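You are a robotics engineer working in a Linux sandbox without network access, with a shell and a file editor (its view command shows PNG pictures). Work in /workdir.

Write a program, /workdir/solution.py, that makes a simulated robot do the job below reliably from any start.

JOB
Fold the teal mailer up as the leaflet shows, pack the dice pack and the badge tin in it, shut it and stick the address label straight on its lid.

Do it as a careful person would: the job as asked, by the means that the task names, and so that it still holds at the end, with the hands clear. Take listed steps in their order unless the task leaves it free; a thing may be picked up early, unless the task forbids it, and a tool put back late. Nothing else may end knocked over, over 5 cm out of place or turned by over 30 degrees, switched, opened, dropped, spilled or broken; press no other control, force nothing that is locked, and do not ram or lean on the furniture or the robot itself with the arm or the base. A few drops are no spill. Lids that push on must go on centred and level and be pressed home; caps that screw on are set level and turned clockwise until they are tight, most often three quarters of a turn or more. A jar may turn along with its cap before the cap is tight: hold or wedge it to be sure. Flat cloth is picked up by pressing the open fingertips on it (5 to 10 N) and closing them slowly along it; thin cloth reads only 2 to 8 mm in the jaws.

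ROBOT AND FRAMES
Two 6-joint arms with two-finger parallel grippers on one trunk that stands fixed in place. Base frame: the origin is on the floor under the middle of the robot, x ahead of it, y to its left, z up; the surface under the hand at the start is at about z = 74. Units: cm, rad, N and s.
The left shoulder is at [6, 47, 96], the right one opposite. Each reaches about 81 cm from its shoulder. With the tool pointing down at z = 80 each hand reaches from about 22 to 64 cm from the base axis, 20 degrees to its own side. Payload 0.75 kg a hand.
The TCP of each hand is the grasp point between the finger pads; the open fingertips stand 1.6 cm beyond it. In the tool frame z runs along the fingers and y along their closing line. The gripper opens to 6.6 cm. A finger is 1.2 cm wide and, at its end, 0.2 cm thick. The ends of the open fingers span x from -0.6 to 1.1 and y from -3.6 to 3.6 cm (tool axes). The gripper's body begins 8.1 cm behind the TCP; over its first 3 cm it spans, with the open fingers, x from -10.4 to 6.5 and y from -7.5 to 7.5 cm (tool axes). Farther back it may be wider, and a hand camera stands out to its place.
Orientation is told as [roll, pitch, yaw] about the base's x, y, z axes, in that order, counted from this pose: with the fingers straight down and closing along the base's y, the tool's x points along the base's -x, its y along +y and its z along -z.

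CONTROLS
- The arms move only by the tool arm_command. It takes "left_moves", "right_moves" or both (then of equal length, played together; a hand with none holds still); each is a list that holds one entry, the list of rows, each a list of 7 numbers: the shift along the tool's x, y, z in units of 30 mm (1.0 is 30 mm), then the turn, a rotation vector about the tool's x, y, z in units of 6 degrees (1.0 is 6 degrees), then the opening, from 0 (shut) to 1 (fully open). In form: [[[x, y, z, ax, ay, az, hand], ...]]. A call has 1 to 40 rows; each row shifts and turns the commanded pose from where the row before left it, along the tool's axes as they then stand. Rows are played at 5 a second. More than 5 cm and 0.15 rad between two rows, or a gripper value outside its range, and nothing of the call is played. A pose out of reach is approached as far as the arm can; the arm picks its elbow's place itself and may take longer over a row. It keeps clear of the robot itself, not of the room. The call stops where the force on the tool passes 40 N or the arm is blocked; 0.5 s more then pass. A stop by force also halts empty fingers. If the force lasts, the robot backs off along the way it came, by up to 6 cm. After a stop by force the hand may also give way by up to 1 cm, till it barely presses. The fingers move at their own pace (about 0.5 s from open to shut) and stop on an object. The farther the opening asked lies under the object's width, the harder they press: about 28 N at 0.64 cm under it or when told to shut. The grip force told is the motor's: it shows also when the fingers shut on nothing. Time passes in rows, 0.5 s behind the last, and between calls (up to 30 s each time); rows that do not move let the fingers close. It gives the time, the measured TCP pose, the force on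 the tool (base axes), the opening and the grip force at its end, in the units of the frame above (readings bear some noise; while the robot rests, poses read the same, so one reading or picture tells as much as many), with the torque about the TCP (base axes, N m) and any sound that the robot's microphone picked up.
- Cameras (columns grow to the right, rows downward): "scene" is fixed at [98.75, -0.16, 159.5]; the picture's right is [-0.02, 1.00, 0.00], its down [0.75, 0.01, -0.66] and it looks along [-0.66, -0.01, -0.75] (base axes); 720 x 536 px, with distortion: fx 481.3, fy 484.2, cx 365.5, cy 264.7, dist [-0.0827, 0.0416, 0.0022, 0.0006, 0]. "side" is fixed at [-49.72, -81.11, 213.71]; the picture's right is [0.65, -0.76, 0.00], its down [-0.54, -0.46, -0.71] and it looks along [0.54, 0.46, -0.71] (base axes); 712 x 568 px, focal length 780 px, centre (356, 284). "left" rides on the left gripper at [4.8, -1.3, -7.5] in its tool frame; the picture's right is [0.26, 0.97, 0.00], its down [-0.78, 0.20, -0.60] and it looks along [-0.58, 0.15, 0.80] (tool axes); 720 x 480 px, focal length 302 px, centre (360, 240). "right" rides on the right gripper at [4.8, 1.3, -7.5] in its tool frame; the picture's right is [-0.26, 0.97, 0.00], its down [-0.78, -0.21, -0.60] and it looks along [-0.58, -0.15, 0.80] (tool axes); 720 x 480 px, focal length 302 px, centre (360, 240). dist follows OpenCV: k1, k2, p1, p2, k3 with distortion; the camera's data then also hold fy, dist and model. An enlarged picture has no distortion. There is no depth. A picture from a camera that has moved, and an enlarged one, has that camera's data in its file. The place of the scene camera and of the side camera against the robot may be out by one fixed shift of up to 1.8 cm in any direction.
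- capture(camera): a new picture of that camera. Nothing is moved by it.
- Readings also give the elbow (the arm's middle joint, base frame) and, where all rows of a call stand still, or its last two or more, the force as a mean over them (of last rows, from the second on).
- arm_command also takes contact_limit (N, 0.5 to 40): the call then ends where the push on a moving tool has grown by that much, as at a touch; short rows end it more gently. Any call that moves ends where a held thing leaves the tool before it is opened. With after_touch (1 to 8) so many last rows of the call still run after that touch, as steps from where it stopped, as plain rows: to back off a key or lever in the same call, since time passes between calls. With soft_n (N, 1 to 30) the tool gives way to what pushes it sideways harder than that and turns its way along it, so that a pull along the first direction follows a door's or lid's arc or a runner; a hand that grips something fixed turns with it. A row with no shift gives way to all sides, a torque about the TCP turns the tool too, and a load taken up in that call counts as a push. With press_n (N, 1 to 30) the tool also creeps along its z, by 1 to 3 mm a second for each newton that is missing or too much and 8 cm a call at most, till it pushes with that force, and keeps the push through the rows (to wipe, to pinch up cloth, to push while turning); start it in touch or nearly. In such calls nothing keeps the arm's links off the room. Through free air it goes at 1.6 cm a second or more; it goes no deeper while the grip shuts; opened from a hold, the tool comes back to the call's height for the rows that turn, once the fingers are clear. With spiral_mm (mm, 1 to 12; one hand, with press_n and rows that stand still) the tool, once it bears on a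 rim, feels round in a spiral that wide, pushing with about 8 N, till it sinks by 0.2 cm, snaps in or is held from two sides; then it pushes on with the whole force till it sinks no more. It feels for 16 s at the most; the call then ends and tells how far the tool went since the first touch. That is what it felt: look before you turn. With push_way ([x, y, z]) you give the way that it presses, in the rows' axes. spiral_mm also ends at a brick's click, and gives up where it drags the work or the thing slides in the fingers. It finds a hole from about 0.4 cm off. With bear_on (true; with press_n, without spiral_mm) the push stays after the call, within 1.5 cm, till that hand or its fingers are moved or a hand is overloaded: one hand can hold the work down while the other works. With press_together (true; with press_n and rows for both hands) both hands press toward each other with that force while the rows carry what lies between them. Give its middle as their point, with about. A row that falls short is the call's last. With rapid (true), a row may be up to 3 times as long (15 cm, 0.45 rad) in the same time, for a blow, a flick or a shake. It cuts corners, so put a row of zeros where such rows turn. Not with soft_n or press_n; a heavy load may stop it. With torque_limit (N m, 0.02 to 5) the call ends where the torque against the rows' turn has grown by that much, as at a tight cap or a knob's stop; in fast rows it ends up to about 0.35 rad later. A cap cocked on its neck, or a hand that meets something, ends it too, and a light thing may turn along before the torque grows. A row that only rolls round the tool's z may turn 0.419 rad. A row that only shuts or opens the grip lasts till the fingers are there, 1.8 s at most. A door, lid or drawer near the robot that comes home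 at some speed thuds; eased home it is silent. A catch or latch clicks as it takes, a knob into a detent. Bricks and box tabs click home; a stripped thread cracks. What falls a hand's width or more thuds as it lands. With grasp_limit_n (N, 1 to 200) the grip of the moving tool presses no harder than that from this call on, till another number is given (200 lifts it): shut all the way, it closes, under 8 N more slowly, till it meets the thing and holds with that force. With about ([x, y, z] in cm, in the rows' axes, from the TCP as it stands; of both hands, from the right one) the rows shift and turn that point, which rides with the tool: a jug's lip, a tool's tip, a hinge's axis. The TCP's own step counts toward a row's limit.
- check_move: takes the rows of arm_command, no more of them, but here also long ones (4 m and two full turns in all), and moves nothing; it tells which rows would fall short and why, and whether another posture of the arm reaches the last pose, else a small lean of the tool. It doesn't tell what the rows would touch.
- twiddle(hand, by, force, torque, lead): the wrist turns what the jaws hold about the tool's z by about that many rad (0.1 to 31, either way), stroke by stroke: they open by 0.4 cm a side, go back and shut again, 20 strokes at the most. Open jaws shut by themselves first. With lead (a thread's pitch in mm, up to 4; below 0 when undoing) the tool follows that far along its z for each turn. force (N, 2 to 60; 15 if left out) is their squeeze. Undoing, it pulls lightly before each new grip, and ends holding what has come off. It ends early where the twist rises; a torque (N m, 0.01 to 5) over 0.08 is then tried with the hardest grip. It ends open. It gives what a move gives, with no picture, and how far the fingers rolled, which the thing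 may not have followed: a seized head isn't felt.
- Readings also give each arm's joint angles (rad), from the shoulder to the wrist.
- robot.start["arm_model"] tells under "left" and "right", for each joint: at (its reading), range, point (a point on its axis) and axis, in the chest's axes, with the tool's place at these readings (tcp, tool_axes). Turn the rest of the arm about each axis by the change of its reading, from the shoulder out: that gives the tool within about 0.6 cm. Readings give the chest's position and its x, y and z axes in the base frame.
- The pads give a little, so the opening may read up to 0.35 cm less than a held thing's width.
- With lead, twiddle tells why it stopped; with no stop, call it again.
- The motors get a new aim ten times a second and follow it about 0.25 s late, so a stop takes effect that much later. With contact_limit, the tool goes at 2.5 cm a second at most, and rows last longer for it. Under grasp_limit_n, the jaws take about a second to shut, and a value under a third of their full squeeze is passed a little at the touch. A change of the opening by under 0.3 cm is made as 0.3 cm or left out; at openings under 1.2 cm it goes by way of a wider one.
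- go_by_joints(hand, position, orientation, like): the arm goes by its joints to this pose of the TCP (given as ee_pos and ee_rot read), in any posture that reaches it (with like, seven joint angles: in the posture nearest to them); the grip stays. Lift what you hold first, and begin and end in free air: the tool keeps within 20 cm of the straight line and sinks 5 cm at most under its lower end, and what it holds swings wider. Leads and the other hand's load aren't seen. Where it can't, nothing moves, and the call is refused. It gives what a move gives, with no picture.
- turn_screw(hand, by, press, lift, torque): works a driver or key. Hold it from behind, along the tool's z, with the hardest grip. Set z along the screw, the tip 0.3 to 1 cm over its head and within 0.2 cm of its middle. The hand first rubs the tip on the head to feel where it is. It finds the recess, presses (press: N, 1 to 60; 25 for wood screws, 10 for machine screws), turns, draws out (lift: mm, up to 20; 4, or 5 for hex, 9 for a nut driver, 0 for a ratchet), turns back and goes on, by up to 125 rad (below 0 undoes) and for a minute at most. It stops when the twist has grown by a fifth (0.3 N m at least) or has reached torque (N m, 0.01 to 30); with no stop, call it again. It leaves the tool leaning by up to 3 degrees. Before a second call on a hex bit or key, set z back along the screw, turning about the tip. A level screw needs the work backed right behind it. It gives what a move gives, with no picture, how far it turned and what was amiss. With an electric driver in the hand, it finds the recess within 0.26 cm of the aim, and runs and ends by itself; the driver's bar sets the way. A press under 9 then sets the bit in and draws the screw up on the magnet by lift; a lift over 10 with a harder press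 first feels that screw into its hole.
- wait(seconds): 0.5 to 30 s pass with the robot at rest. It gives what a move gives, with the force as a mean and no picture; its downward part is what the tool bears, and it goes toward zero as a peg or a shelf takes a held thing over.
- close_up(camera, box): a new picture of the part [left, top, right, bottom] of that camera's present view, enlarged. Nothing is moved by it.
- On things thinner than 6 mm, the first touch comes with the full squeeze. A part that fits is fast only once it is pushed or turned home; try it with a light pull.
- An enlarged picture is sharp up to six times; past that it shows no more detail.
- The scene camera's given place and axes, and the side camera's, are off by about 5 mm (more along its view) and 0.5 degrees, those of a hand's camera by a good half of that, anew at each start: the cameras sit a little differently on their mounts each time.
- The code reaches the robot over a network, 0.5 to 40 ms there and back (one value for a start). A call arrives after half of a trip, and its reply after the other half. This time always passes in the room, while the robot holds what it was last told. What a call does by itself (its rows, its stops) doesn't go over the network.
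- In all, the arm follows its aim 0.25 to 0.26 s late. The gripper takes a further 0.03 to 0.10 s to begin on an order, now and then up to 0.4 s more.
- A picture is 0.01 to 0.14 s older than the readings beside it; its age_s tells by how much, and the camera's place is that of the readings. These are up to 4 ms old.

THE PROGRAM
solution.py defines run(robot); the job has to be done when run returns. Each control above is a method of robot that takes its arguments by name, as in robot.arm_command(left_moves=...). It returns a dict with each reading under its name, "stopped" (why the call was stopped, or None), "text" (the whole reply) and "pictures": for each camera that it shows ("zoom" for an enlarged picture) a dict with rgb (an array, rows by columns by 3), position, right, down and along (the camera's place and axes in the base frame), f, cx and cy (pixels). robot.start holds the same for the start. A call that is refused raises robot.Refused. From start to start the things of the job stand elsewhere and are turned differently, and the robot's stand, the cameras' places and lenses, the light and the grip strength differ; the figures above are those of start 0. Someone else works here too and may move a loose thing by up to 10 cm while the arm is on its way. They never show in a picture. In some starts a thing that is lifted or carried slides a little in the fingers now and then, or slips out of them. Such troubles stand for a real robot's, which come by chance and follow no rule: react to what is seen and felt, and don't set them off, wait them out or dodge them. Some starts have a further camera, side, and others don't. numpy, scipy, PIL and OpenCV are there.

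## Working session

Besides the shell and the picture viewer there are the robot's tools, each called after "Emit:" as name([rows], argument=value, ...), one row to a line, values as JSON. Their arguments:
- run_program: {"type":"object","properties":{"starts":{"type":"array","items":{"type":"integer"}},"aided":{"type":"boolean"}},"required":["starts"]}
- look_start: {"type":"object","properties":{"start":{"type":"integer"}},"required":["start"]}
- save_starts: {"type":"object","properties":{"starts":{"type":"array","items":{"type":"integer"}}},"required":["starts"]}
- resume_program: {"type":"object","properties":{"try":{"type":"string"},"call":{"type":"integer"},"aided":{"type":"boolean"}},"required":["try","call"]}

Start 0 reads:
clock: 0.0
left_ee_pos: [32.08, 14.78, 101.91]
left_ee_rot: [0.012, 0.011, -0.004]
left_ft_force: [1.5, 0.4, 0.4]
left_torque: [0.03, 0.0, 0.0]
left_width: 6.59
left_finger_force: 0.1
left_joint angles: [0.89, 0.202, 0.0, 1.445, 0.0, 1.511, 0.887]
left_elbow: [13.5, 37.8, 124.21]
right_ee_pos: [33.82, -10.0, 103.61]
right_ee_rot: [-0.012, 0.009, 0.003]
right_ft_force: [-0.4, 0.1, -0.6]
right_torque: [0.01, -0.02, -0.06]
right_width: 6.59
right_finger_force: 0.1
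right_joint angles: [0.925, 0.38, 0.0, 1.126, 0.0, 1.651, 0.922]
right_elbow: [16.0, -33.69, 121.6]
chest position: [0.01, -0.02, 96.0]
chest axes: [[1.0, 0.0, 0.0], [0.0, 1.0, 0.0], [0.0, 0.0, 1.0]]
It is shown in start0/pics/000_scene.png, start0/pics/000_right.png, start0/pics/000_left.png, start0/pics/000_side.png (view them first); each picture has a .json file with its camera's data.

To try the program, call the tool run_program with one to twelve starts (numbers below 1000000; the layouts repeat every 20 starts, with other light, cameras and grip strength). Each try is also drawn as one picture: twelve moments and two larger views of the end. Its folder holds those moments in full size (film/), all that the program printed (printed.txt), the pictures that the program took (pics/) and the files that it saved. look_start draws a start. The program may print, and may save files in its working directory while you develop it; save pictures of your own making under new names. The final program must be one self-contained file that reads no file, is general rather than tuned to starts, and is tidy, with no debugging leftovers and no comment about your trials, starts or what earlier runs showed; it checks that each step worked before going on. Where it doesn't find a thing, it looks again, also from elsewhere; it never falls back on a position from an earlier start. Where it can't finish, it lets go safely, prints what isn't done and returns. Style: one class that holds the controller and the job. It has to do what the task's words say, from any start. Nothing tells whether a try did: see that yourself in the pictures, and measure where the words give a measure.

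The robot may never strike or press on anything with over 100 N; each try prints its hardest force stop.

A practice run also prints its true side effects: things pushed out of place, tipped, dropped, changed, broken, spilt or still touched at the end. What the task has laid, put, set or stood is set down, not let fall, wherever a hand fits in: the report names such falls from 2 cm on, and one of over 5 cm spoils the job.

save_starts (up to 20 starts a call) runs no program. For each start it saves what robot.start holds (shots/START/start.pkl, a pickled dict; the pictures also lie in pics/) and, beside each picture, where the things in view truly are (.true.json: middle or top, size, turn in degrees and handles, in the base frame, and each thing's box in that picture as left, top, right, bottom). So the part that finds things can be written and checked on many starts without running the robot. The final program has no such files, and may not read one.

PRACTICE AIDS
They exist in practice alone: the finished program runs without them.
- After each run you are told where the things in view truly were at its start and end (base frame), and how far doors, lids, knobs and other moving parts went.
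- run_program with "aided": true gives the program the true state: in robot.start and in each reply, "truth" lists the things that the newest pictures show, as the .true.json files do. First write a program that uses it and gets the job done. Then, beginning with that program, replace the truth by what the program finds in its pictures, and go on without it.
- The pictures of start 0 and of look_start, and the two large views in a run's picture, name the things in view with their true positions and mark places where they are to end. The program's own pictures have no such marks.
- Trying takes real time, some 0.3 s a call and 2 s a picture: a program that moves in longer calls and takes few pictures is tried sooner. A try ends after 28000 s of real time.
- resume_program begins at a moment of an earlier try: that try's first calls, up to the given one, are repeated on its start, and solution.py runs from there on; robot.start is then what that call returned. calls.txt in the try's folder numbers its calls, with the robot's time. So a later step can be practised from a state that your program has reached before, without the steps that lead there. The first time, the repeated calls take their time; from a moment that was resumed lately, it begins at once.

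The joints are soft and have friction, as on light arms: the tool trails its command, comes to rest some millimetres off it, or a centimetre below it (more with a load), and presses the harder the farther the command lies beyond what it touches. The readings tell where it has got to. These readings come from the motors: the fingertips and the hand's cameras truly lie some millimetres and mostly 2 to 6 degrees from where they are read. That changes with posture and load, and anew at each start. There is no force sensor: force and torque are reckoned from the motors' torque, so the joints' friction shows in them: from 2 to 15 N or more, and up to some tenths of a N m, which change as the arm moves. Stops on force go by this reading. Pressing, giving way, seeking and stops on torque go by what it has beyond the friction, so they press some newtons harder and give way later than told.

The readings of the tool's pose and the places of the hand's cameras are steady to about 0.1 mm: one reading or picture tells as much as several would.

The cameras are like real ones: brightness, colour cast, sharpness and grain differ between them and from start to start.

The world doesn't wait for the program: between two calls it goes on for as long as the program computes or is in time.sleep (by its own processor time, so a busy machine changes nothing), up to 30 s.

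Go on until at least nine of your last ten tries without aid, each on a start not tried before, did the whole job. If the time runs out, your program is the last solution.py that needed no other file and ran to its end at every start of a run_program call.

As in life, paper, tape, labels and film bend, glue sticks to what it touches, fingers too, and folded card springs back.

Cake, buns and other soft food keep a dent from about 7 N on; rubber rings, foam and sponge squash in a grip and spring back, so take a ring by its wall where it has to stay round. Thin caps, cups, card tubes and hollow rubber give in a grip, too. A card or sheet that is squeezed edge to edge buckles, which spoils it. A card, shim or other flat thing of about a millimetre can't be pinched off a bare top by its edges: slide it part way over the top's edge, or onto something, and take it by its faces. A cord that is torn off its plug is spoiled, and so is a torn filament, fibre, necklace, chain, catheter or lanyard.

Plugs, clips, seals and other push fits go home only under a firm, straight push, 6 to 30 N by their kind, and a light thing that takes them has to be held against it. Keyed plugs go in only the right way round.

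```bash
cd /workdir; ls -laR . | head -50; nproc; free -g; python3 -c "import cv2, scipy, numpy; print(cv2.__version__, scipy.__version__, numpy.__version__)"; python3 --version
```

```text
.:
total 16
drwxr-xr-x  4 agent agent 4096 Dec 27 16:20 .
drwxr-xr-x 22 root  root  4096 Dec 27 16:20 ..
drwxr-xr-x  2 agent agent 4096 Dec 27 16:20 pics
drwxr-xr-x  3 agent agent 4096 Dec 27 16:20 start0

./pics:
total 8
drwxr-xr-x 2 agent agent 4096 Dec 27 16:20 .
drwxr-xr-x 4 agent agent 4096 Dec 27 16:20 ..

./start0:
total 12
drwxr-xr-x 3 agent agent 4096 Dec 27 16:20 .
drwxr-xr-x 4 agent agent 4096 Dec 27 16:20 ..
drwxr-xr-x 2 agent agent 4096 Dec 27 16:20 pics

./start0/pics:
total 2252
drwxr-xr-x 2 agent agent   4096 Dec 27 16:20 .
drwxr-xr-x 3 agent agent   4096 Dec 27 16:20 ..
-rw-r--r-- 1 agent agent    193 Jan  1  1970 000_left.json
-rw-r--r-- 1 agent agent 554971 Jan  1  1970 000_left.png
-rw-r--r-- 1 agent agent    195 Jan  1  1970 000_right.json
-rw-r--r-- 1 agent agent 448126 Jan  1  1970 000_right.png
-rw-r--r-- 1 agent agent    273 Jan  1  1970 000_scene.json
-rw-r--r-- 1 agent agent 550223 Jan  1  1970 000_scene.png
-rw-r--r-- 1 agent agent    197 Jan  1  1970 000_side.json
-rw-r--r-- 1 agent agent 720805 Jan  1  1970 000_side.png
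2
               total        used        free      shared  buff/cache   available
Mem:               3           0           3           0           0           3
Swap:              0           0           0
4.12.0 1.16.1 2.3.5
Python 3.13.15
```

View /workdir/start0/pics/000_scene.png

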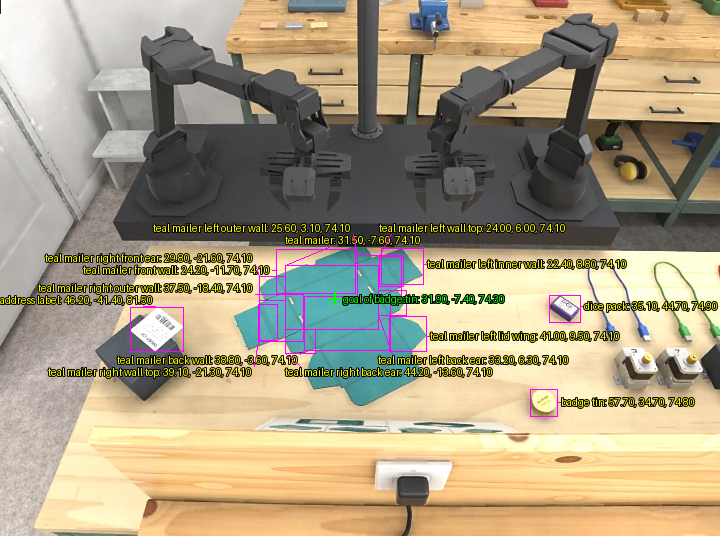

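View /workdir/start0/pics/000_right.png

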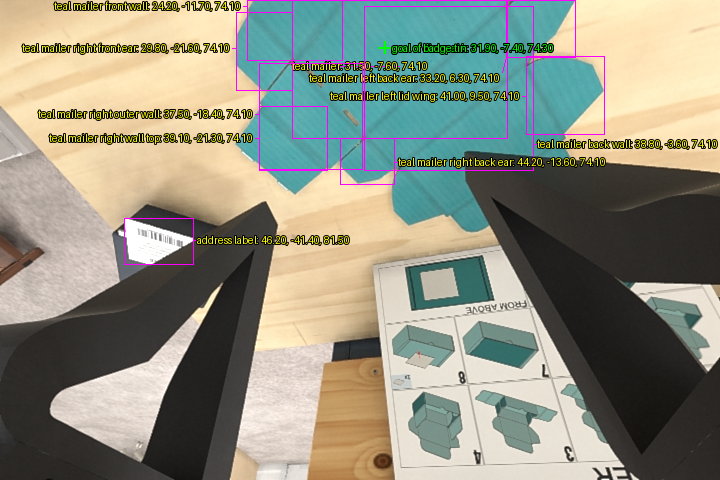

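View /workdir/start0/pics/000_left.png

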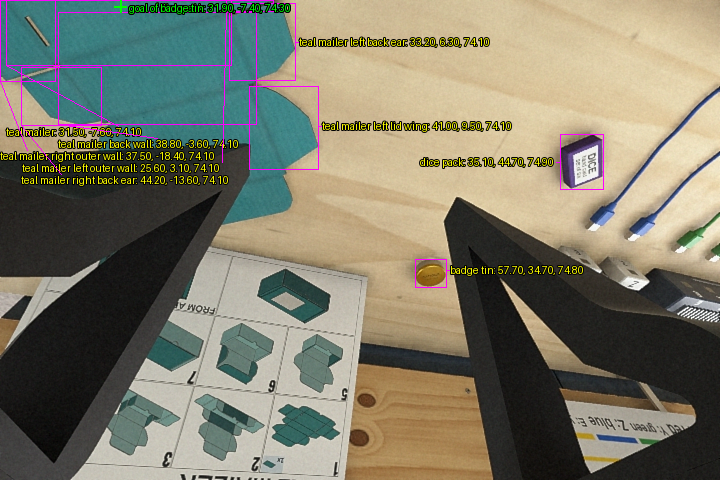

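View /workdir/start0/pics/000_side.png

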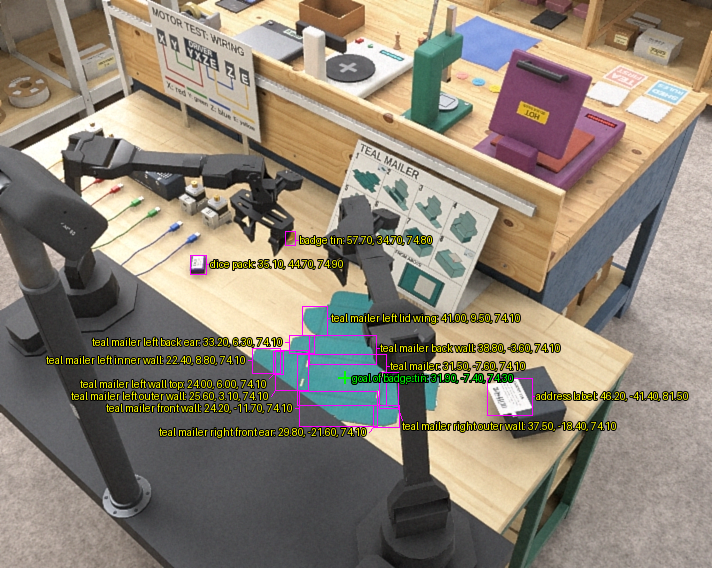

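Emit:
save_starts(starts=[0,1,2,3,4,5,6,7,8,9,10,11,12,13,14,15,16,17,18,19])

```text
shots/0: start.pkl, pics/000_scene.true.json, pics/000_right.true.json, pics/000_left.true.json, pics/000_side.true.json
shots/1: start.pkl, pics/000_scene.true.json, pics/000_right.true.json, pics/000_left.true.json, pics/000_side.true.json
shots/2: start.pkl, pics/000_scene.true.json, pics/000_right.true.json, pics/000_left.true.json, pics/000_side.true.json
shots/3: start.pkl, pics/000_scene.true.json, pics/000_right.true.json, pics/000_left.true.json, pics/000_side.true.json
shots/4: start.pkl, pics/000_scene.true.json, pics/000_right.true.json, pics/000_left.true.json, pics/000_side.true.json
shots/5: start.pkl, pics/000_scene.true.json, pics/000_right.true.json, pics/000_left.true.json, pics/000_side.true.json
shots/6: start.pkl, pics/000_scene.true.json, pics/000_right.true.json, pics/000_left.true.json, pics/000_side.true.json
shots/7: start.pkl, pics/000_scene.true.json, pics/000_right.true.json, pics/000_left.true.json, pics/000_side.true.json
shots/8: start.pkl, pics/000_scene.true.json, pics/000_right.true.json, pics/000_left.true.json, pics/000_side.true.json
shots/9: start.pkl, pics/000_scene.true.json, pics/000_right.true.json, pics/000_left.true.json, pics/000_side.true.json
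shots/10: start.pkl, pics/000_scene.true.json, pics/000_right.true.json, pics/000_left.true.json, pics/000_side.true.json
shots/11: start.pkl, pics/000_scene.true.json, pics/000_right.true.json, pics/000_left.true.json, pics/000_side.true.json
shots/12: start.pkl, pics/000_scene.true.json, pics/000_right.true.json, pics/000_left.true.json, pics/000_side.true.json
shots/13: start.pkl, pics/000_scene.true.json, pics/000_right.true.json, pics/000_left.true.json, pics/000_side.true.json
shots/14: start.pkl, pics/000_scene.true.json, pics/000_right.true.json, pics/000_left.true.json, pics/000_side.true.json
shots/15: start.pkl, pics/000_scene.true.json, pics/000_right.true.json, pics/000_left.true.json, pics/000_side.true.json
shots/16: start.pkl, pics/000_scene.true.json, pics/000_right.true.json, pics/000_left.true.json, pics/000_side.true.json
shots/17: start.pkl, pics/000_scene.true.json, pics/000_right.true.json, pics/000_left.true.json, pics/000_side.true.json
shots/18: start.pkl, pics/000_scene.true.json, pics/000_right.true.json, pics/000_left.true.json, pics/000_side.true.json
shots/19: start.pkl, pics/000_scene.true.json, pics/000_right.true.json, pics/000_left.true.json, pics/000_side.true.json
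```

```bash
cd /workdir; cat start0/pics/*.json; ls; ls shots/0 shots/0/pics
```

```text
{"position": [27.33, 13.37, 109.48], "right": [-0.2512, 0.9679, 0.0135], "down": [0.7823, 0.1948, 0.5917], "along": [0.57, 0.1591, -0.806], "f": 302.1, "cx": 360.0, "cy": 240.0, "age_s": 0.047}{"position": [29.09, -8.64, 111.17], "right": [0.254, 0.9671, -0.0161], "down": [0.7814, -0.1953, 0.5927], "along": [0.57, -0.1631, -0.8053], "f": 302.1, "cx": 360.0, "cy": 240.0, "age_s": 0.025}{"position": [98.75, -0.16, 159.5], "right": [-0.0157, 0.9999, 0.0], "down": [0.7472, 0.0117, -0.6645], "along": [-0.6645, -0.0104, -0.7472], "f": 481.3, "cx": 365.5, "cy": 264.7, "fy": 484.2, "dist": [-0.0827, 0.0416, 0.0022, 0.0006, 0], "model": "radial", "age_s": 0.049}{"position": [-49.72, -81.11, 213.71], "right": [0.6458, -0.7635, 0.0], "down": [-0.541, -0.4576, -0.7056], "along": [0.5388, 0.4557, -0.7086], "f": 780.3, "cx": 356.0, "cy": 284.0, "age_s": 0.027}pics
shots
start0
shots/0:
pics
start.pkl

shots/0/pics:
000_left.json
000_left.png
000_left.true.json
000_right.json
000_right.png
000_right.true.json
000_scene.json
000_scene.png
000_scene.true.json
000_side.json
000_side.png
000_side.true.json
```

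```bash
cd /workdir; python3 -c "
import pickle,json
s=pickle.load(open('shots/0/start.pkl','rb'))
for k,v in s.items():
    if k=='pictures':
        for c,p in v.items(): print(c,{a:(b.shape if hasattr(b,'shape') and b.ndim>1 else b) for a,b in p.items()})
    else: print(k,repr(v))
for t in json.load(open('shots/0/pics/000_scene.true.json')): print(t)
"; cat shots/0/pics/000_scene.true.json | head -c 3000
```

```text
stopped None
text 'clock: 0.0\nleft_ee_pos: [32.08, 14.78, 101.91]\nleft_ee_rot: [0.012, 0.011, -0.004]\nleft_ft_force: [1.5, 0.4, 0.4]\nleft_torque: [0.03, 0.0, 0.0]\nleft_width: 6.59\nleft_finger_force: 0.1\nleft_joint angles: [0.89, 0.202, 0.0, 1.445, 0.0, 1.511, 0.887]\nleft_elbow: [13.5, 37.8, 124.21]\nright_ee_pos: [33.82, -10.0, 103.61]\nright_ee_rot: [-0.012, 0.009, 0.003]\nright_ft_force: [-0.4, 0.1, -0.6]\nright_torque: [0.01, -0.02, -0.06]\nright_width: 6.59\nright_finger_force: 0.1\nright_joint angles: [0.925, 0.38, 0.0, 1.126, 0.0, 1.651, 0.922]\nright_elbow: [16.0, -33.69, 121.6]\nchest position: [0.01, -0.02, 96.0]\nchest axes: [[1.0, 0.0, 0.0], [0.0, 1.0, 0.0], [0.0, 0.0, 1.0]]'
clock 0.0
left_ee_pos [32.08, 14.78, 101.91]
left_ee_rot [0.012, 0.011, -0.004]
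left_ft_force [1.5, 0.4, 0.4]
left_torque [0.03, 0.0, 0.0]
left_width 6.59
left_finger_force 0.1
left_joint angles [0.89, 0.202, 0.0, 1.445, 0.0, 1.511, 0.887]
left_elbow [13.5, 37.8, 124.21]
right_ee_pos [33.82, -10.0, 103.61]
right_ee_rot [-0.012, 0.009, 0.003]
right_ft_force [-0.4, 0.1, -0.6]
right_torque [0.01, -0.02, -0.06]
right_width 6.59
right_finger_force 0.1
right_joint angles [0.925, 0.38, 0.0, 1.126, 0.0, 1.651, 0.922]
right_elbow [16.0, -33.69, 121.6]
chest position [0.01, -0.02, 96.0]
chest axes [[1.0, 0.0, 0.0], [0.0, 1.0, 0.0], [0.0, 0.0, 1.0]]
scene {'position': array([ 98.75,  -0.16, 159.5 ]), 'right': array([-0.0157,  0.9999,  0.    ]), 'down': array([ 0.7472,  0.0117, -0.6645]), 'along': array([-0.6645, -0.0104, -0.7472]), 'f': 481.3, 'cx': 365.5, 'cy': 264.7, 'fy': 484.2, 'dist': array([-0.0827,  0.0416,  0.0022,  0.0006,  0.    ]), 'model': 'radial', 'age_s': 0.049, 'rgb': (536, 720, 3)}
right {'position': array([ 29.09,  -8.64, 111.17]), 'right': array([ 0.254 ,  0.9671, -0.0161]), 'down': array([ 0.7814, -0.1953,  0.5927]), 'along': array([ 0.57  , -0.1631, -0.8053]), 'f': 302.1, 'cx': 360.0, 'cy': 240.0, 'age_s': 0.025, 'rgb': (480, 720, 3)}
left {'position': array([ 27.33,  13.37, 109.48]), 'right': array([-0.2512,  0.9679,  0.0135]), 'down': array([0.7823, 0.1948, 0.5917]), 'along': array([ 0.57  ,  0.1591, -0.806 ]), 'f': 302.1, 'cx': 360.0, 'cy': 240.0, 'age_s': 0.047, 'rgb': (480, 720, 3)}
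side {'position': array([-49.72, -81.11, 213.71]), 'right': array([ 0.6458, -0.7635,  0.    ]), 'down': array([-0.541 , -0.4576, -0.7056]), 'along': array([ 0.5388,  0.4557, -0.7086]), 'f': 780.3, 'cx': 356.0, 'cy': 284.0, 'age_s': 0.027, 'rgb': (568, 712, 3)}
arm_model {'left': {'at': [0.89064, 0.20281, 0.00017, 1.44443, 0.0, 1.51093, 0.88593], 'range': [[-3.05433, 3.05433], [-1.81514, 1.22173], [0.0, 0.0], [0.03491, 3.10669], [-3.05433, 3.05433], [-1.8326, 2.19911], [-3.05433, 3.05433]], 'point': [[6.0, 47.0, -4.8], [6.0, 47.0, 0.0], [6.0, 47.0, 0.0], [13.47, 37.77, 28.18], [26.01, 22.26, 26.66], [32.28, 14.51, 25.89], [32.17, 14.64, 15.42]], 'axis': [[0.0, 0.0, -1.0], [0.7775, 0.6289, 0.0], [0.0, 0.0, 0.0], [0.7775, 0.6289, 0.0], [-0.6271, 0.7752, 0.0765], [0.7775, 0.6289, 0.0], [0.0105, -0.0129, 0.9999]], 'slides': [False, False, False, False, False, False, False], 'tcp': [32.08, 14.77, 5.92], 'tool_axes': [[-0.9999, 0.0038, 0.0097], [0.004, 0.9999, 0.0129], [-0.0097, 0.0129, -0.9999]]}, 'right': {'at': [0.92572, 0.38083, 0.0, 1.12539, 0.00035, 1.65178, 0.92153], 'range': [[-3.05433, 3.05433], [-1.81514, 1.22173], [0.0, 0.0], [0.03491, 3.10669], [-3.05433, 3.05433], [-1.8326, 2.19911], [-3.05433, 3.05433]], 'point': [[6.0, -47.0, -4.8], [6.0, -47.0, 0.0], [6.0, -47.0, 0.0], [16.03, -33.67, 25.64], [28.03, -17.72, 26.92], [34.03, -9.75, 27.57], [33.92, -9.88, 17.1]], 'axis': [[0.0, 0.0, 1.0], [-0.7991, 0.6012, 0.0], [0.0, 0.0, 0.0], [-0.7991, 0.6012, 0.0], [0.6, 0.7974, 0.0644], [-0.7991, 0.6012, 0.0004], [-0.0102, -0.013, -0.9999]], 'slides': [False, False, False, False, False, False, False], 'tcp': [33.83, -10.01, 7.6], 'tool_axes': [[-1.0, -0.0034, 0.0094], [-0.0035, 0.9999, -0.0129], [-0.0094, -0.013, -0.9999]]}}
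time_s
things
{"time_s": 0.0, "things": [{"name": "teal mailer", "centre": [31.5, -7.6, 74.1], "size": [18.6, 10.8, 0.3], "yaw": -61.0, "tilt": 0, "foot_top_z": [74.0, 74.3], "box": [285, 265, 378, 329]}, {"name": "dice pack", "centre": [35.1, 44.7, 74.9], "size": [5.4, 3.7, 1.8], "yaw": 44.0, "tilt": 0, "foot_top_z": [74.0, 75.8], "box": [549, 295, 580, 322]}, {"name": "teal mailer inside", "top": [31.9, -7.4, 74.3], "size": [14.2, 8.1], "yaw": -61.0}, {"name": "badge tin", "centre": [57.7, 34.7, 74.8], "size": [4.7, 4.7, 1.7], "yaw": 121.0, "tilt": 0, "foot_top_z": [74.0, 75.7], "box": [530, 389, 557, 416]}, {"name": "address label", "centre": [46.2, -41.4, 81.5], "size": [8.0, 7.0, 0.0], "yaw": -125.0, "tilt": 0, "foot_top_z": [81.5, 81.6], "box": [130, 307, 183, 351]}, {"name": "teal mailer left back ear", "centre": [33.2, 6.3, 74.1], "handles": [[32.0, 7.7, 74.1]], "moves": "turns", "axis": [0.87, 0.48, 0.0], "pivot": [34.5, 4.3, 74.1], "now": 0.0, "shut_open": [90.0, 0.0], "box": [378, 290, 406, 315]}, {"name": "teal mailer left lid wing", "centre": [41.0, 9.5, 74.1], "handles": [[41.0, 11.8, 74.1]], "moves": "turns", "axis": [0.87, 0.48, 0.0], "pivot": [41.9, 7.5, 74.1], "now": 0.0, "shut_open": [90.0, 0.0], "box": [389, 316, 426, 351]}, {"name": "teal mailer left inner wall", "centre": [22.4, 8.8, 74.1], "handles": [[21.4, 10.7, 74.1]], "moves": "turns", "axis": [0.87, 0.48, 0.0], "pivot": [23.8, 6.3, 74.1], "now": 0.0, "shut_open": [90.0, 0.0], "box": [381, 248, 423, 284]}, {"name": "teal mailer left wall top", "centre": [24.0, 6.0, 74.1], "moves": "turns", "axis": [0.87, 0.48, 0.0], "pivot": [24.1, 5.7, 74.1], "now": 0.0, "shut_open": [90.0, 0.0], "box": [379, 256, 403, 286]}, {"name": "teal mailer back wall", "centre": [38.8, -3.6, 74.1], "moves": "turns", "axis":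 [0.48, -0.87, 0.0], "pivot": [36.2, -5.0, 74.1], "now": -0.0, "shut_open": [90.0, 0.0], "box": [304, 296, 390, 350]}, {"name": "teal mailer right outer wall", "centre": [37.5, -18.4, 74.1], "moves": "turns", "axis": [-0.87, -0.48, 0.0], "pivot": [36.0, -15.8, 74.1], "now": -0.0, "shut_open": [90.0, 0.0], "box": [259, 294, 303, 341]}, {"name": "teal mailer left outer wall", "centre": [25.6, 3.1, 74.1], "moves": "turns", "axis": [0.87, 0.48, 0.0], "pivot": [27.0, 0.5, 74.1], "now": -0.0, "shut_open": [90.0, 0.0], "box": [357, 255, 401, 297]}, {"name": "teal mailer front wall", "centre": [24.2, -11.7, 74.1], "moves": "turns", "axis": [-0.48, 0.87, 0.0], "pivot": [26.8, -10.2, 74.1], "now": 0.0, "shut_open": [90.0, 0.0], "box": [276, 249, 355, 293]}, {"name": "teal mailer right back ear", "centre": [44.2, -13.6, 74.1], "handles": [[44.7, -15.4, 74.1]], "moves": "turns", "axis": [-0.87, -0.48, 0.0], "pivot": [43.2, -11.4, 74.1], "now": 0.0, "shut_open": [90.0, 0.0], "box": [285, 329, 315, 353]}, {"name": "teal mailer right front ear", "centre": [29.8, -21.6, 74.1], "handles": [[31.1, -23.0, 74.1]], "moves": "turns", "axis": [-0.87, -0.48, 0.0], "pivot": [28.5, -19.6, 74.1], "now": -0.0, "shut_o
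```

```bash
cd /workdir; mkdir -p v; python3 -c "
import pickle,numpy as np,cv2
ims=[]
for i in range(20):
    s=pickle.load(open(f'shots/{i}/start.pkl','rb'))
    im=s['pictures']['scene']['rgb'].copy(); print(i,im.shape,list(s['pictures']), s['left_ee_pos'],s['right_ee_pos'], s['pictures']['scene']['position'], s['pictures']['scene']['f'])
    im=cv2.resize(im,(720,536))
    cv2.putText(im,str(i),(10,40),0,1.2,(255,0,0),2)
    ims.append(im)
for k in range(0,20,4):
    m=np.vstack([np.hstack(ims[k:k+2]),np.hstack(ims[k+2:k+4])])
    cv2.imwrite(f'v/m{k//4}.png',m[...,::-1])
"
```

```text
0 (536, 720, 3) ['scene', 'right', 'left', 'side'] [32.08, 14.78, 101.91] [33.82, -10.0, 103.61] [ 98.75  -0.16 159.5 ] 481.3
1 (536, 720, 3) ['scene', 'right', 'left', 'side'] [32.94, 12.68, 102.69] [32.69, -13.19, 100.69] [ 15.59 -84.89 143.75] 526.0
2 (536, 720, 3) ['scene', 'right', 'left', 'side'] [38.58, 31.1, 104.55] [28.36, -5.09, 103.06] [ 99.15  41.34 151.67] 507.5
3 (536, 720, 3) ['scene', 'right', 'left', 'side'] [34.28, 23.86, 104.17] [28.62, -3.52, 105.6] [ 93.08  65.94 139.13] 514.6
4 (536, 720, 3) ['scene', 'right', 'left', 'side'] [37.59, 18.11, 101.18] [33.75, -10.1, 100.04] [-41.93 -76.73 228.63] 667.4
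5 (536, 720, 3) ['scene', 'right', 'left', 'side'] [35.52, 21.88, 100.64] [34.0, -9.31, 97.95] [ 90.88  58.91 141.9 ] 511.3
6 (536, 720, 3) ['scene', 'right', 'left', 'side'] [32.93, 12.61, 103.49] [33.56, -10.53, 97.91] [  6.75 -88.56 141.4 ] 550.3
7 (536, 720, 3) ['scene', 'right', 'left', 'side'] [36.75, 32.48, 105.39] [35.07, -2.67, 100.34] [ 84.17  69.29 149.71] 440.8
8 (536, 720, 3) ['scene', 'right', 'left', 'side'] [45.26, 26.12, 98.25] [32.43, -13.88, 105.2] [  3.47 -49.59 170.35] 544.1
9 (536, 720, 3) ['scene', 'right', 'left', 'side'] [33.76, 24.66, 106.41] [28.16, -6.42, 106.46] [ 71.71 -71.52 151.2 ] 500.5
10 (536, 720, 3) ['scene', 'right', 'left', 'side'] [34.79, 23.1, 107.07] [33.55, -10.68, 98.43] [ 90.99  33.51 162.45] 461.7
11 (536, 720, 3) ['scene', 'right', 'left', 'side'] [33.59, 10.7, 100.38] [42.88, -27.77, 103.31] [ 92.49  63.61 176.  ] 585.5
12 (536, 720, 3) ['scene', 'right', 'left', 'side'] [38.93, 25.41, 103.35] [34.81, -5.57, 98.57] [102.79  30.16 153.48] 503.4
13 (536, 720, 3) ['scene', 'right', 'left', 'side'] [30.75, 17.44, 106.22] [27.82, -7.65, 107.6] [ 90.1   40.48 155.85] 458.9
14 (536, 720, 3) ['scene', 'right', 'left', 'side'] [34.95, 22.84, 102.65] [33.79, -9.76, 98.41] [-93.97 124.94 212.61] 667.4
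15 (536, 720, 3) ['scene', 'right', 'left', 'side'] [32.65, 13.47, 104.67] [31.79, -15.32, 105.61] [ 19.02 -79.93 141.88] 537.8
16 (536, 720, 3) ['scene', 'right', 'left', 'side'] [40.37, 32.21, 106.25] [34.26, -8.1, 97.92] [ 15.5  -82.17 143.97] 524.2
17 (536, 720, 3) ['scene', 'right', 'left', 'side'] [35.66, 21.78, 104.66] [31.93, -15.03, 103.73] [ 12.77 -80.55 151.86] 510.8
18 (536, 720, 3) ['scene', 'right', 'left', 'side'] [32.84, 12.94, 101.3] [31.85, -15.23, 105.95] [-16.07  58.54 196.25] 667.4
19 (536, 720, 3) ['scene', 'right', 'left', 'side'] [34.99, 22.81, 99.33] [28.25, -5.91, 103.35] [ 86.67 -36.97 162.07] 498.2
```

View /workdir/v/m0.png

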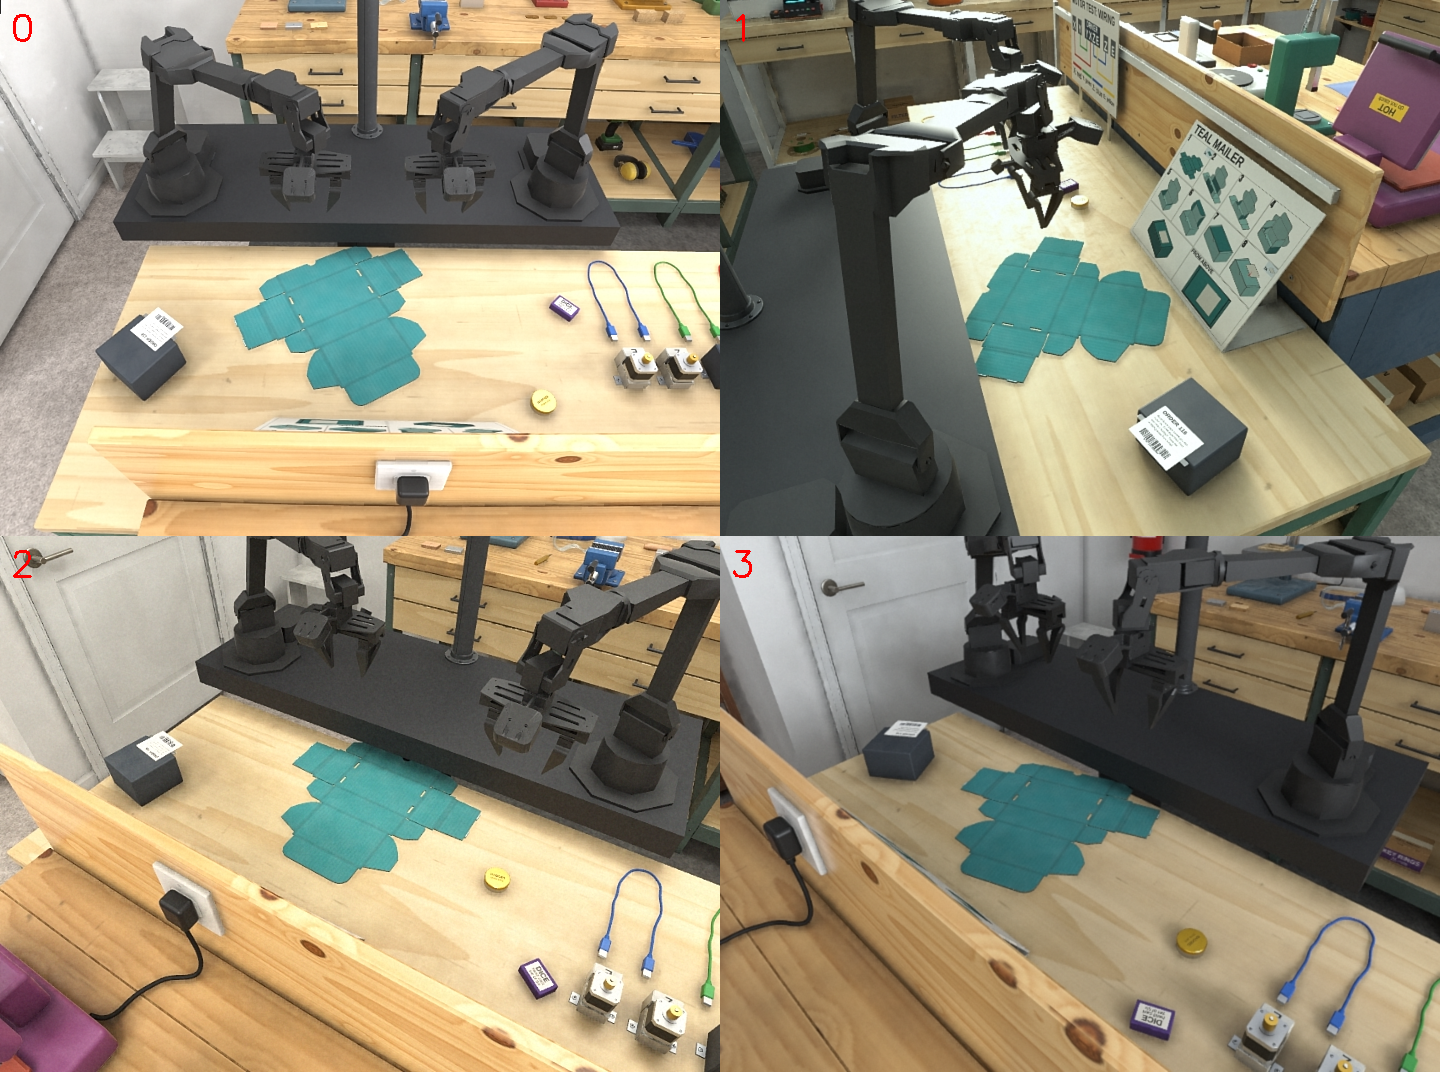

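View /workdir/v/m1.png

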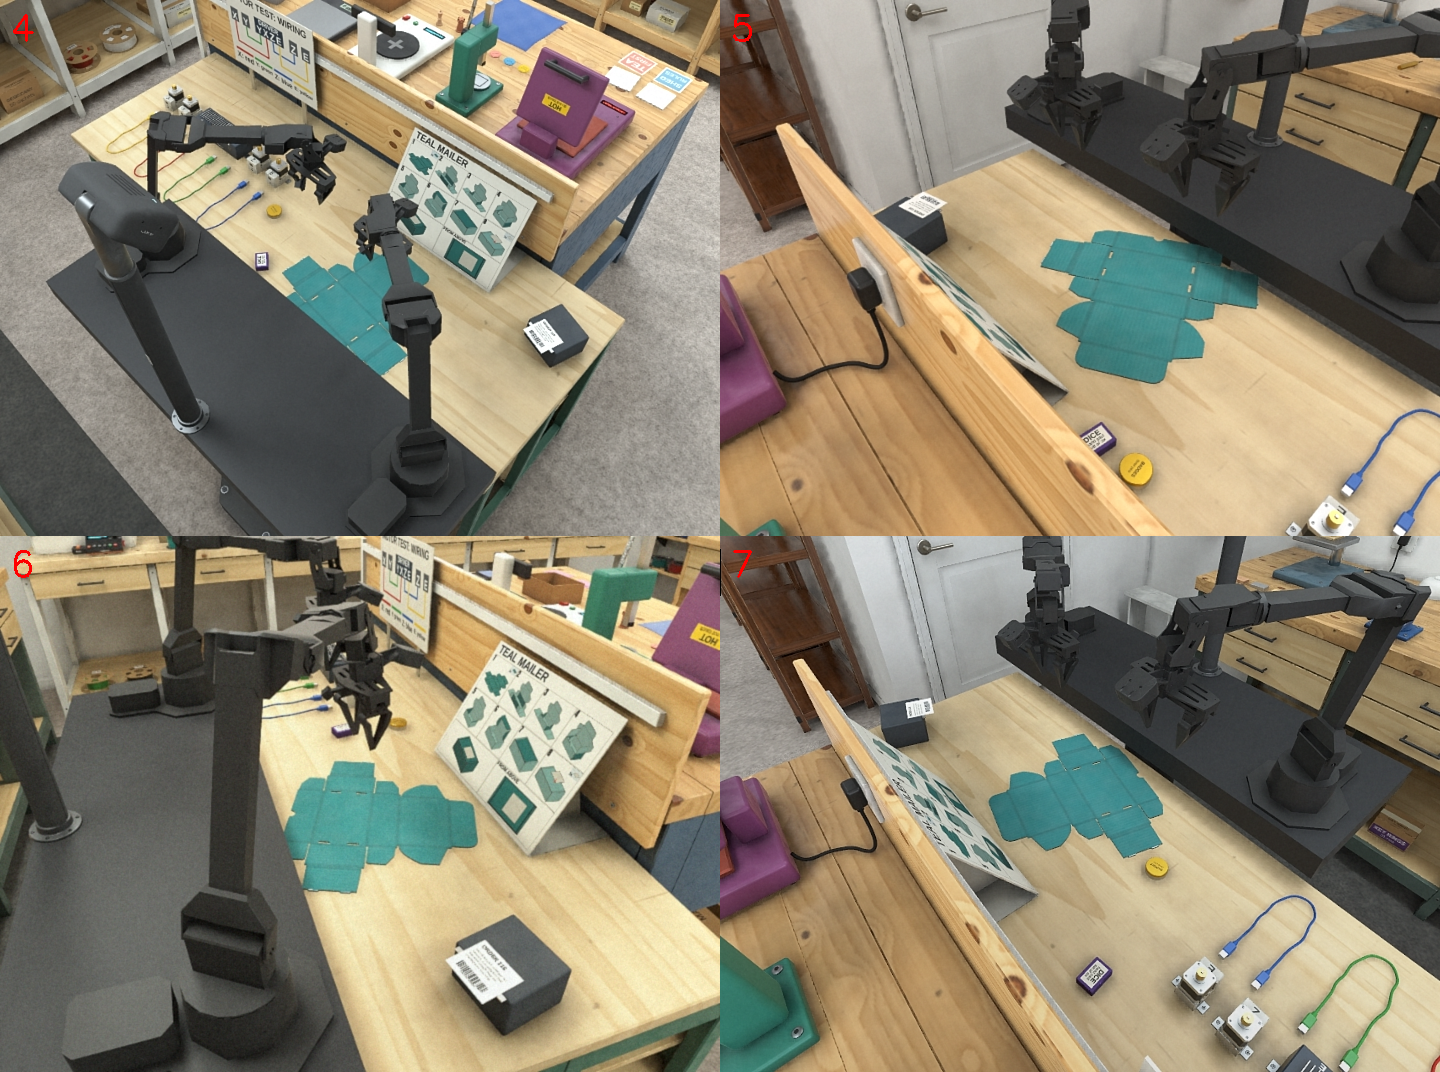

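```bash
cd /workdir; python3 -c "
import json
T={}
for c in ['scene','left','right','side']:
  for t in json.load(open(f'shots/0/pics/000_{c}.true.json'))['things']: 
    t.pop('box',None); T[t['name']]=t
for t in T.values(): print(t)
print()
for i in range(20):
  T={}
  for c in ['scene','left','right','side']:
    for t in json.load(open(f'shots/{i}/pics/000_{c}.true.json'))['things']: T[t['name']]=t
  print(i,' | '.join(f\"{n}: {t['centre']} {t['size']} {t['yaw']}\" for n,t in T.items() if 'centre' in t and 'size' in t))
"
```

```text
{'name': 'teal mailer', 'centre': [31.5, -7.6, 74.1], 'size': [18.6, 10.8, 0.3], 'yaw': -61.0, 'tilt': 0, 'foot_top_z': [74.0, 74.3]}
{'name': 'dice pack', 'centre': [35.1, 44.7, 74.9], 'size': [5.4, 3.7, 1.8], 'yaw': 44.0, 'tilt': 0, 'foot_top_z': [74.0, 75.8]}
{'name': 'teal mailer inside', 'top': [31.9, -7.4, 74.3], 'size': [14.2, 8.1], 'yaw': -61.0}
{'name': 'badge tin', 'centre': [57.7, 34.7, 74.8], 'size': [4.7, 4.7, 1.7], 'yaw': 121.0, 'tilt': 0, 'foot_top_z': [74.0, 75.7]}
{'name': 'address label', 'centre': [46.2, -41.4, 81.5], 'size': [8.0, 7.0, 0.0], 'yaw': -125.0, 'tilt': 0, 'foot_top_z': [81.5, 81.6]}
{'name': 'teal mailer left back ear', 'centre': [33.2, 6.3, 74.1], 'handles': [[32.0, 7.7, 74.1]], 'moves': 'turns', 'axis': [0.87, 0.48, 0.0], 'pivot': [34.5, 4.3, 74.1], 'now': 0.0, 'shut_open': [90.0, 0.0]}
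{'name': 'teal mailer left lid wing', 'centre': [41.0, 9.5, 74.1], 'handles': [[41.0, 11.8, 74.1]], 'moves': 'turns', 'axis': [0.87, 0.48, 0.0], 'pivot': [41.9, 7.5, 74.1], 'now': 0.0, 'shut_open': [90.0, 0.0]}
{'name': 'teal mailer left inner wall', 'centre': [22.4, 8.8, 74.1], 'handles': [[21.4, 10.7, 74.1]], 'moves': 'turns', 'axis': [0.87, 0.48, 0.0], 'pivot': [23.8, 6.3, 74.1], 'now': 0.0, 'shut_open': [90.0, 0.0]}
{'name': 'teal mailer left wall top', 'centre': [24.0, 6.0, 74.1], 'moves': 'turns', 'axis': [0.87, 0.48, 0.0], 'pivot': [24.1, 5.7, 74.1], 'now': 0.0, 'shut_open': [90.0, 0.0]}
{'name': 'teal mailer back wall', 'centre': [38.8, -3.6, 74.1], 'moves': 'turns', 'axis': [0.48, -0.87, 0.0], 'pivot': [36.2, -5.0, 74.1], 'now': -0.0, 'shut_open': [90.0, 0.0]}
{'name': 'teal mailer right outer wall', 'centre': [37.5, -18.4, 74.1], 'moves': 'turns', 'axis': [-0.87, -0.48, 0.0], 'pivot': [36.0, -15.8, 74.1], 'now': -0.0, 'shut_open': [90.0, 0.0]}
{'name': 'teal mailer left outer wall', 'centre': [25.6, 3.1, 74.1], 'moves': 'turns', 'axis': [0.87, 0.48, 0.0], 'pivot': [27.0, 0.5, 74.1], 'now': -0.0, 'shut_open': [90.0, 0.0]}
{'name': 'teal mailer front wall', 'centre': [24.2, -11.7, 74.1], 'moves': 'turns', 'axis': [-0.48, 0.87, 0.0], 'pivot': [26.8, -10.2, 74.1], 'now': 0.0, 'shut_open': [90.0, 0.0]}
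{'name': 'teal mailer right back ear', 'centre': [44.2, -13.6, 74.1], 'handles': [[44.7, -15.4, 74.1]], 'moves': 'turns', 'axis': [-0.87, -0.48, 0.0], 'pivot': [43.2, -11.4, 74.1], 'now': 0.0, 'shut_open': [90.0, 0.0]}
{'name': 'teal mailer right front ear', 'centre': [29.8, -21.6, 74.1], 'handles': [[31.1, -23.0, 74.1]], 'moves': 'turns', 'axis': [-0.87, -0.48, 0.0], 'pivot': [28.5, -19.6, 74.1], 'now': -0.0, 'shut_open': [90.0, 0.0]}
{'name': 'teal mailer right wall top', 'centre': [39.1, -21.3, 74.1], 'moves': 'turns', 'axis': [-0.87, -0.48, 0.0], 'pivot': [38.9, -21.0, 74.1], 'now': 0.0, 'shut_open': [90.0, 0.0]}

0 teal mailer: [31.5, -7.6, 74.1] [18.6, 10.8, 0.3] -61.0 | dice pack: [35.1, 44.7, 74.9] [5.4, 3.7, 1.8] 44.0 | badge tin: [57.7, 34.7, 74.8] [4.7, 4.7, 1.7] 121.0 | address label: [46.2, -41.4, 81.5] [8.0, 7.0, 0.0] -125.0
1 teal mailer: [33.0, -3.9, 74.1] [18.6, 10.8, 0.3] -124.0 | dice pack: [53.3, 37.1, 74.9] [5.4, 3.7, 1.8] 18.0 | badge tin: [53.7, 27.9, 74.8] [4.7, 4.7, 1.7] 176.0 | address label: [40.5, -47.0, 81.5] [8.0, 7.0, 0.0] -75.0
2 teal mailer: [25.8, 1.8, 74.1] [18.6, 10.8, 0.3] -92.0 | dice pack: [52.6, 45.3, 74.9] [5.4, 3.7, 1.8] 52.0 | badge tin: [37.6, 32.7, 74.8] [4.7, 4.7, 1.7] 99.0 | address label: [46.3, -43.8, 81.5] [8.0, 7.0, 0.0] -101.0
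3 teal mailer: [28.5, 1.1, 74.1] [18.6, 10.8, 0.3] -72.0 | dice pack: [57.3, 46.5, 74.9] [5.4, 3.7, 1.8] -69.0 | badge tin: [42.8, 43.5, 74.8] [4.7, 4.7, 1.7] -7.0 | address label: [38.6, -39.0, 81.5] [8.0, 7.0, 0.0] -59.0
4 teal mailer: [28.6, -1.1, 74.1] [18.6, 10.8, 0.3] -97.0 | dice pack: [24.8, 27.8, 74.9] [5.4, 3.7, 1.8] 49.0 | badge tin: [40.3, 39.6, 74.8] [4.7, 4.7, 1.7] -103.0 | address label: [55.6, -47.4, 81.5] [8.0, 7.0, 0.0] -110.0
5 teal mailer: [29.9, 8.6, 74.1] [18.6, 10.8, 0.3] -57.0 | dice pack: [63.8, 30.3, 74.9] [5.4, 3.7, 1.8] 175.0 | badge tin: [62.4, 37.4, 74.8] [4.7, 4.7, 1.7] 10.0 | address label: [57.3, -33.1, 81.5] [8.0, 7.0, 0.0] -76.0
6 teal mailer: [32.2, -1.2, 74.1] [18.6, 10.8, 0.3] -113.0 | dice pack: [42.4, 33.5, 74.9] [5.4, 3.7, 1.8] 9.0 | badge tin: [57.3, 32.7, 74.8] [4.7, 4.7, 1.7] -35.0 | address label: [37.5, -49.5, 81.5] [8.0, 7.0, 0.0] -79.0
7 teal mailer: [31.4, 11.4, 74.1] [18.6, 10.8, 0.3] -105.0 | dice pack: [63.4, 46.9, 74.9] [5.4, 3.7, 1.8] 8.0 | badge tin: [38.7, 37.7, 74.8] [4.7, 4.7, 1.7] -76.0 | address label: [55.1, -38.6, 81.5] [8.0, 7.0, 0.0] -109.0
8 teal mailer: [32.4, -6.8, 74.1] [18.6, 10.8, 0.3] -72.0 | dice pack: [41.3, 38.0, 74.9] [5.4, 3.7, 1.8] 121.0 | badge tin: [61.4, 34.7, 74.8] [4.7, 4.7, 1.7] 97.0 | address label: [53.5, -45.6, 81.5] [8.0, 7.0, 0.0] -117.0 | lead plug: [41.4, 48.6, 74.7] [1.5, 1.4, 4.5] -90.0
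9 teal mailer: [26.7, 5.5, 74.1] [18.6, 10.8, 0.3] -69.0 | dice pack: [58.9, 33.6, 74.9] [5.4, 3.7, 1.8] 150.0 | badge tin: [47.9, 32.9, 74.8] [4.7, 4.7, 1.7] -176.0 | address label: [58.4, -42.9, 81.5] [8.0, 7.0, 0.0] -69.0
10 teal mailer: [29.0, -1.2, 74.1] [18.6, 10.8, 0.3] -55.0 | dice pack: [65.1, 36.8, 74.9] [5.4, 3.7, 1.8] -30.0 | badge tin: [55.4, 40.8, 74.8] [4.7, 4.7, 1.7] 92.0 | address label: [34.9, -33.3, 81.5] [8.0, 7.0, 0.0] -106.0 | label feeder: [39.5, -34.6, 77.7] [12.0, 11.8, 7.5] -106.0
11 teal mailer: [33.8, -10.4, 74.1] [18.6, 10.8, 0.3] -67.0 | dice pack: [42.5, 27.6, 74.9] [5.4, 3.7, 1.8] -16.0 | badge tin: [57.0, 22.4, 74.8] [4.7, 4.7, 1.7] 125.0 | address label: [33.0, -58.3, 81.5] [8.0, 7.0, 0.0] -80.0
12 teal mailer: [25.9, -0.2, 74.1] [18.6, 10.8, 0.3] -101.0 | dice pack: [37.2, 44.0, 74.9] [5.4, 3.7, 1.8] 9.0 | badge tin: [55.6, 44.3, 74.8] [4.7, 4.7, 1.7] 43.0 | address label: [53.5, -39.3, 81.5] [8.0, 7.0, 0.0] -98.0
13 teal mailer: [29.9, 2.8, 74.1] [18.6, 10.8, 0.3] -116.0 | dice pack: [37.8, 39.6, 74.9] [5.4, 3.7, 1.8] 93.0 | badge tin: [64.3, 34.7, 74.8] [4.7, 4.7, 1.7] 91.0 | address label: [43.0, -32.9, 81.5] [8.0, 7.0, 0.0] -124.0
14 teal mailer: [32.6, 1.7, 74.1] [18.6, 10.8, 0.3] -103.0 | dice pack: [39.8, 39.2, 74.9] [5.4, 3.7, 1.8] -36.0 | badge tin: [49.3, 39.2, 74.8] [4.7, 4.7, 1.7] -11.0 | address label: [34.6, -36.4, 81.5] [8.0, 7.0, 0.0] -88.0
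15 teal mailer: [31.8, -5.1, 74.1] [18.6, 10.8, 0.3] -112.0 | dice pack: [36.4, 32.5, 74.9] [5.4, 3.7, 1.8] 113.0 | badge tin: [55.5, 29.0, 74.8] [4.7, 4.7, 1.7] 66.0 | address label: [41.0, -41.6, 81.5] [8.0, 7.0, 0.0] -119.0
16 teal mailer: [33.4, 6.7, 74.1] [18.6, 10.8, 0.3] -95.0 | dice pack: [35.7, 42.9, 74.9] [5.4, 3.7, 1.8] -21.0 | badge tin: [61.4, 44.1, 74.8] [4.7, 4.7, 1.7] -141.0 | address label: [37.2, -42.1, 81.5] [8.0, 7.0, 0.0] -81.0
17 teal mailer: [27.7, -2.0, 74.1] [18.6, 10.8, 0.3] -76.0 | dice pack: [38.9, 36.6, 74.9] [5.4, 3.7, 1.8] 100.0 | badge tin: [62.2, 31.9, 74.8] [4.7, 4.7, 1.7] 169.0 | address label: [45.2, -48.6, 81.5] [8.0, 7.0, 0.0] -107.0
18 teal mailer: [31.9, -10.8, 74.1] [18.6, 10.8, 0.3] -100.0 | dice pack: [51.4, 22.6, 74.9] [5.4, 3.7, 1.8] 133.0 | badge tin: [57.1, 33.7, 74.8] [4.7, 4.7, 1.7] -117.0 | address label: [44.9, -55.4, 81.5] [8.0, 7.0, 0.0] -116.0
19 teal mailer: [26.3, 1.6, 74.1] [18.6, 10.8, 0.3] -94.0 | dice pack: [56.9, 47.5, 74.9] [5.4, 3.7, 1.8] 98.0 | badge tin: [32.8, 37.9, 74.8] [4.7, 4.7, 1.7] -72.0 | address label: [34.3, -36.1, 81.5] [8.0, 7.0, 0.0] -107.0
```

```bash
cd /workdir; cat > solution.py <<'E'
import json
def run(robot):
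    print(robot.start.keys())
    for t in robot.start['truth']: print(t)
    r=robot.close_up(camera='scene',box=[395,110,615,360])
    print(r['text'])
    print(r.keys(), {k:(v.shape if k=='rgb' else v) for k,v in r['pictures']['zoom'].items()})
    r=robot.close_up(camera='scene',box=[235,225,465,395])
    r=robot.close_up(camera='scene',box=[400,370,540,505])
    r=robot.close_up(camera='scene',box=[440,140,600,260])
    r=robot.close_up(camera='scene',box=[410,200,570,320])
    r=robot.wait(seconds=0.5)
    print(r)
E
```

```text
(no output)
```

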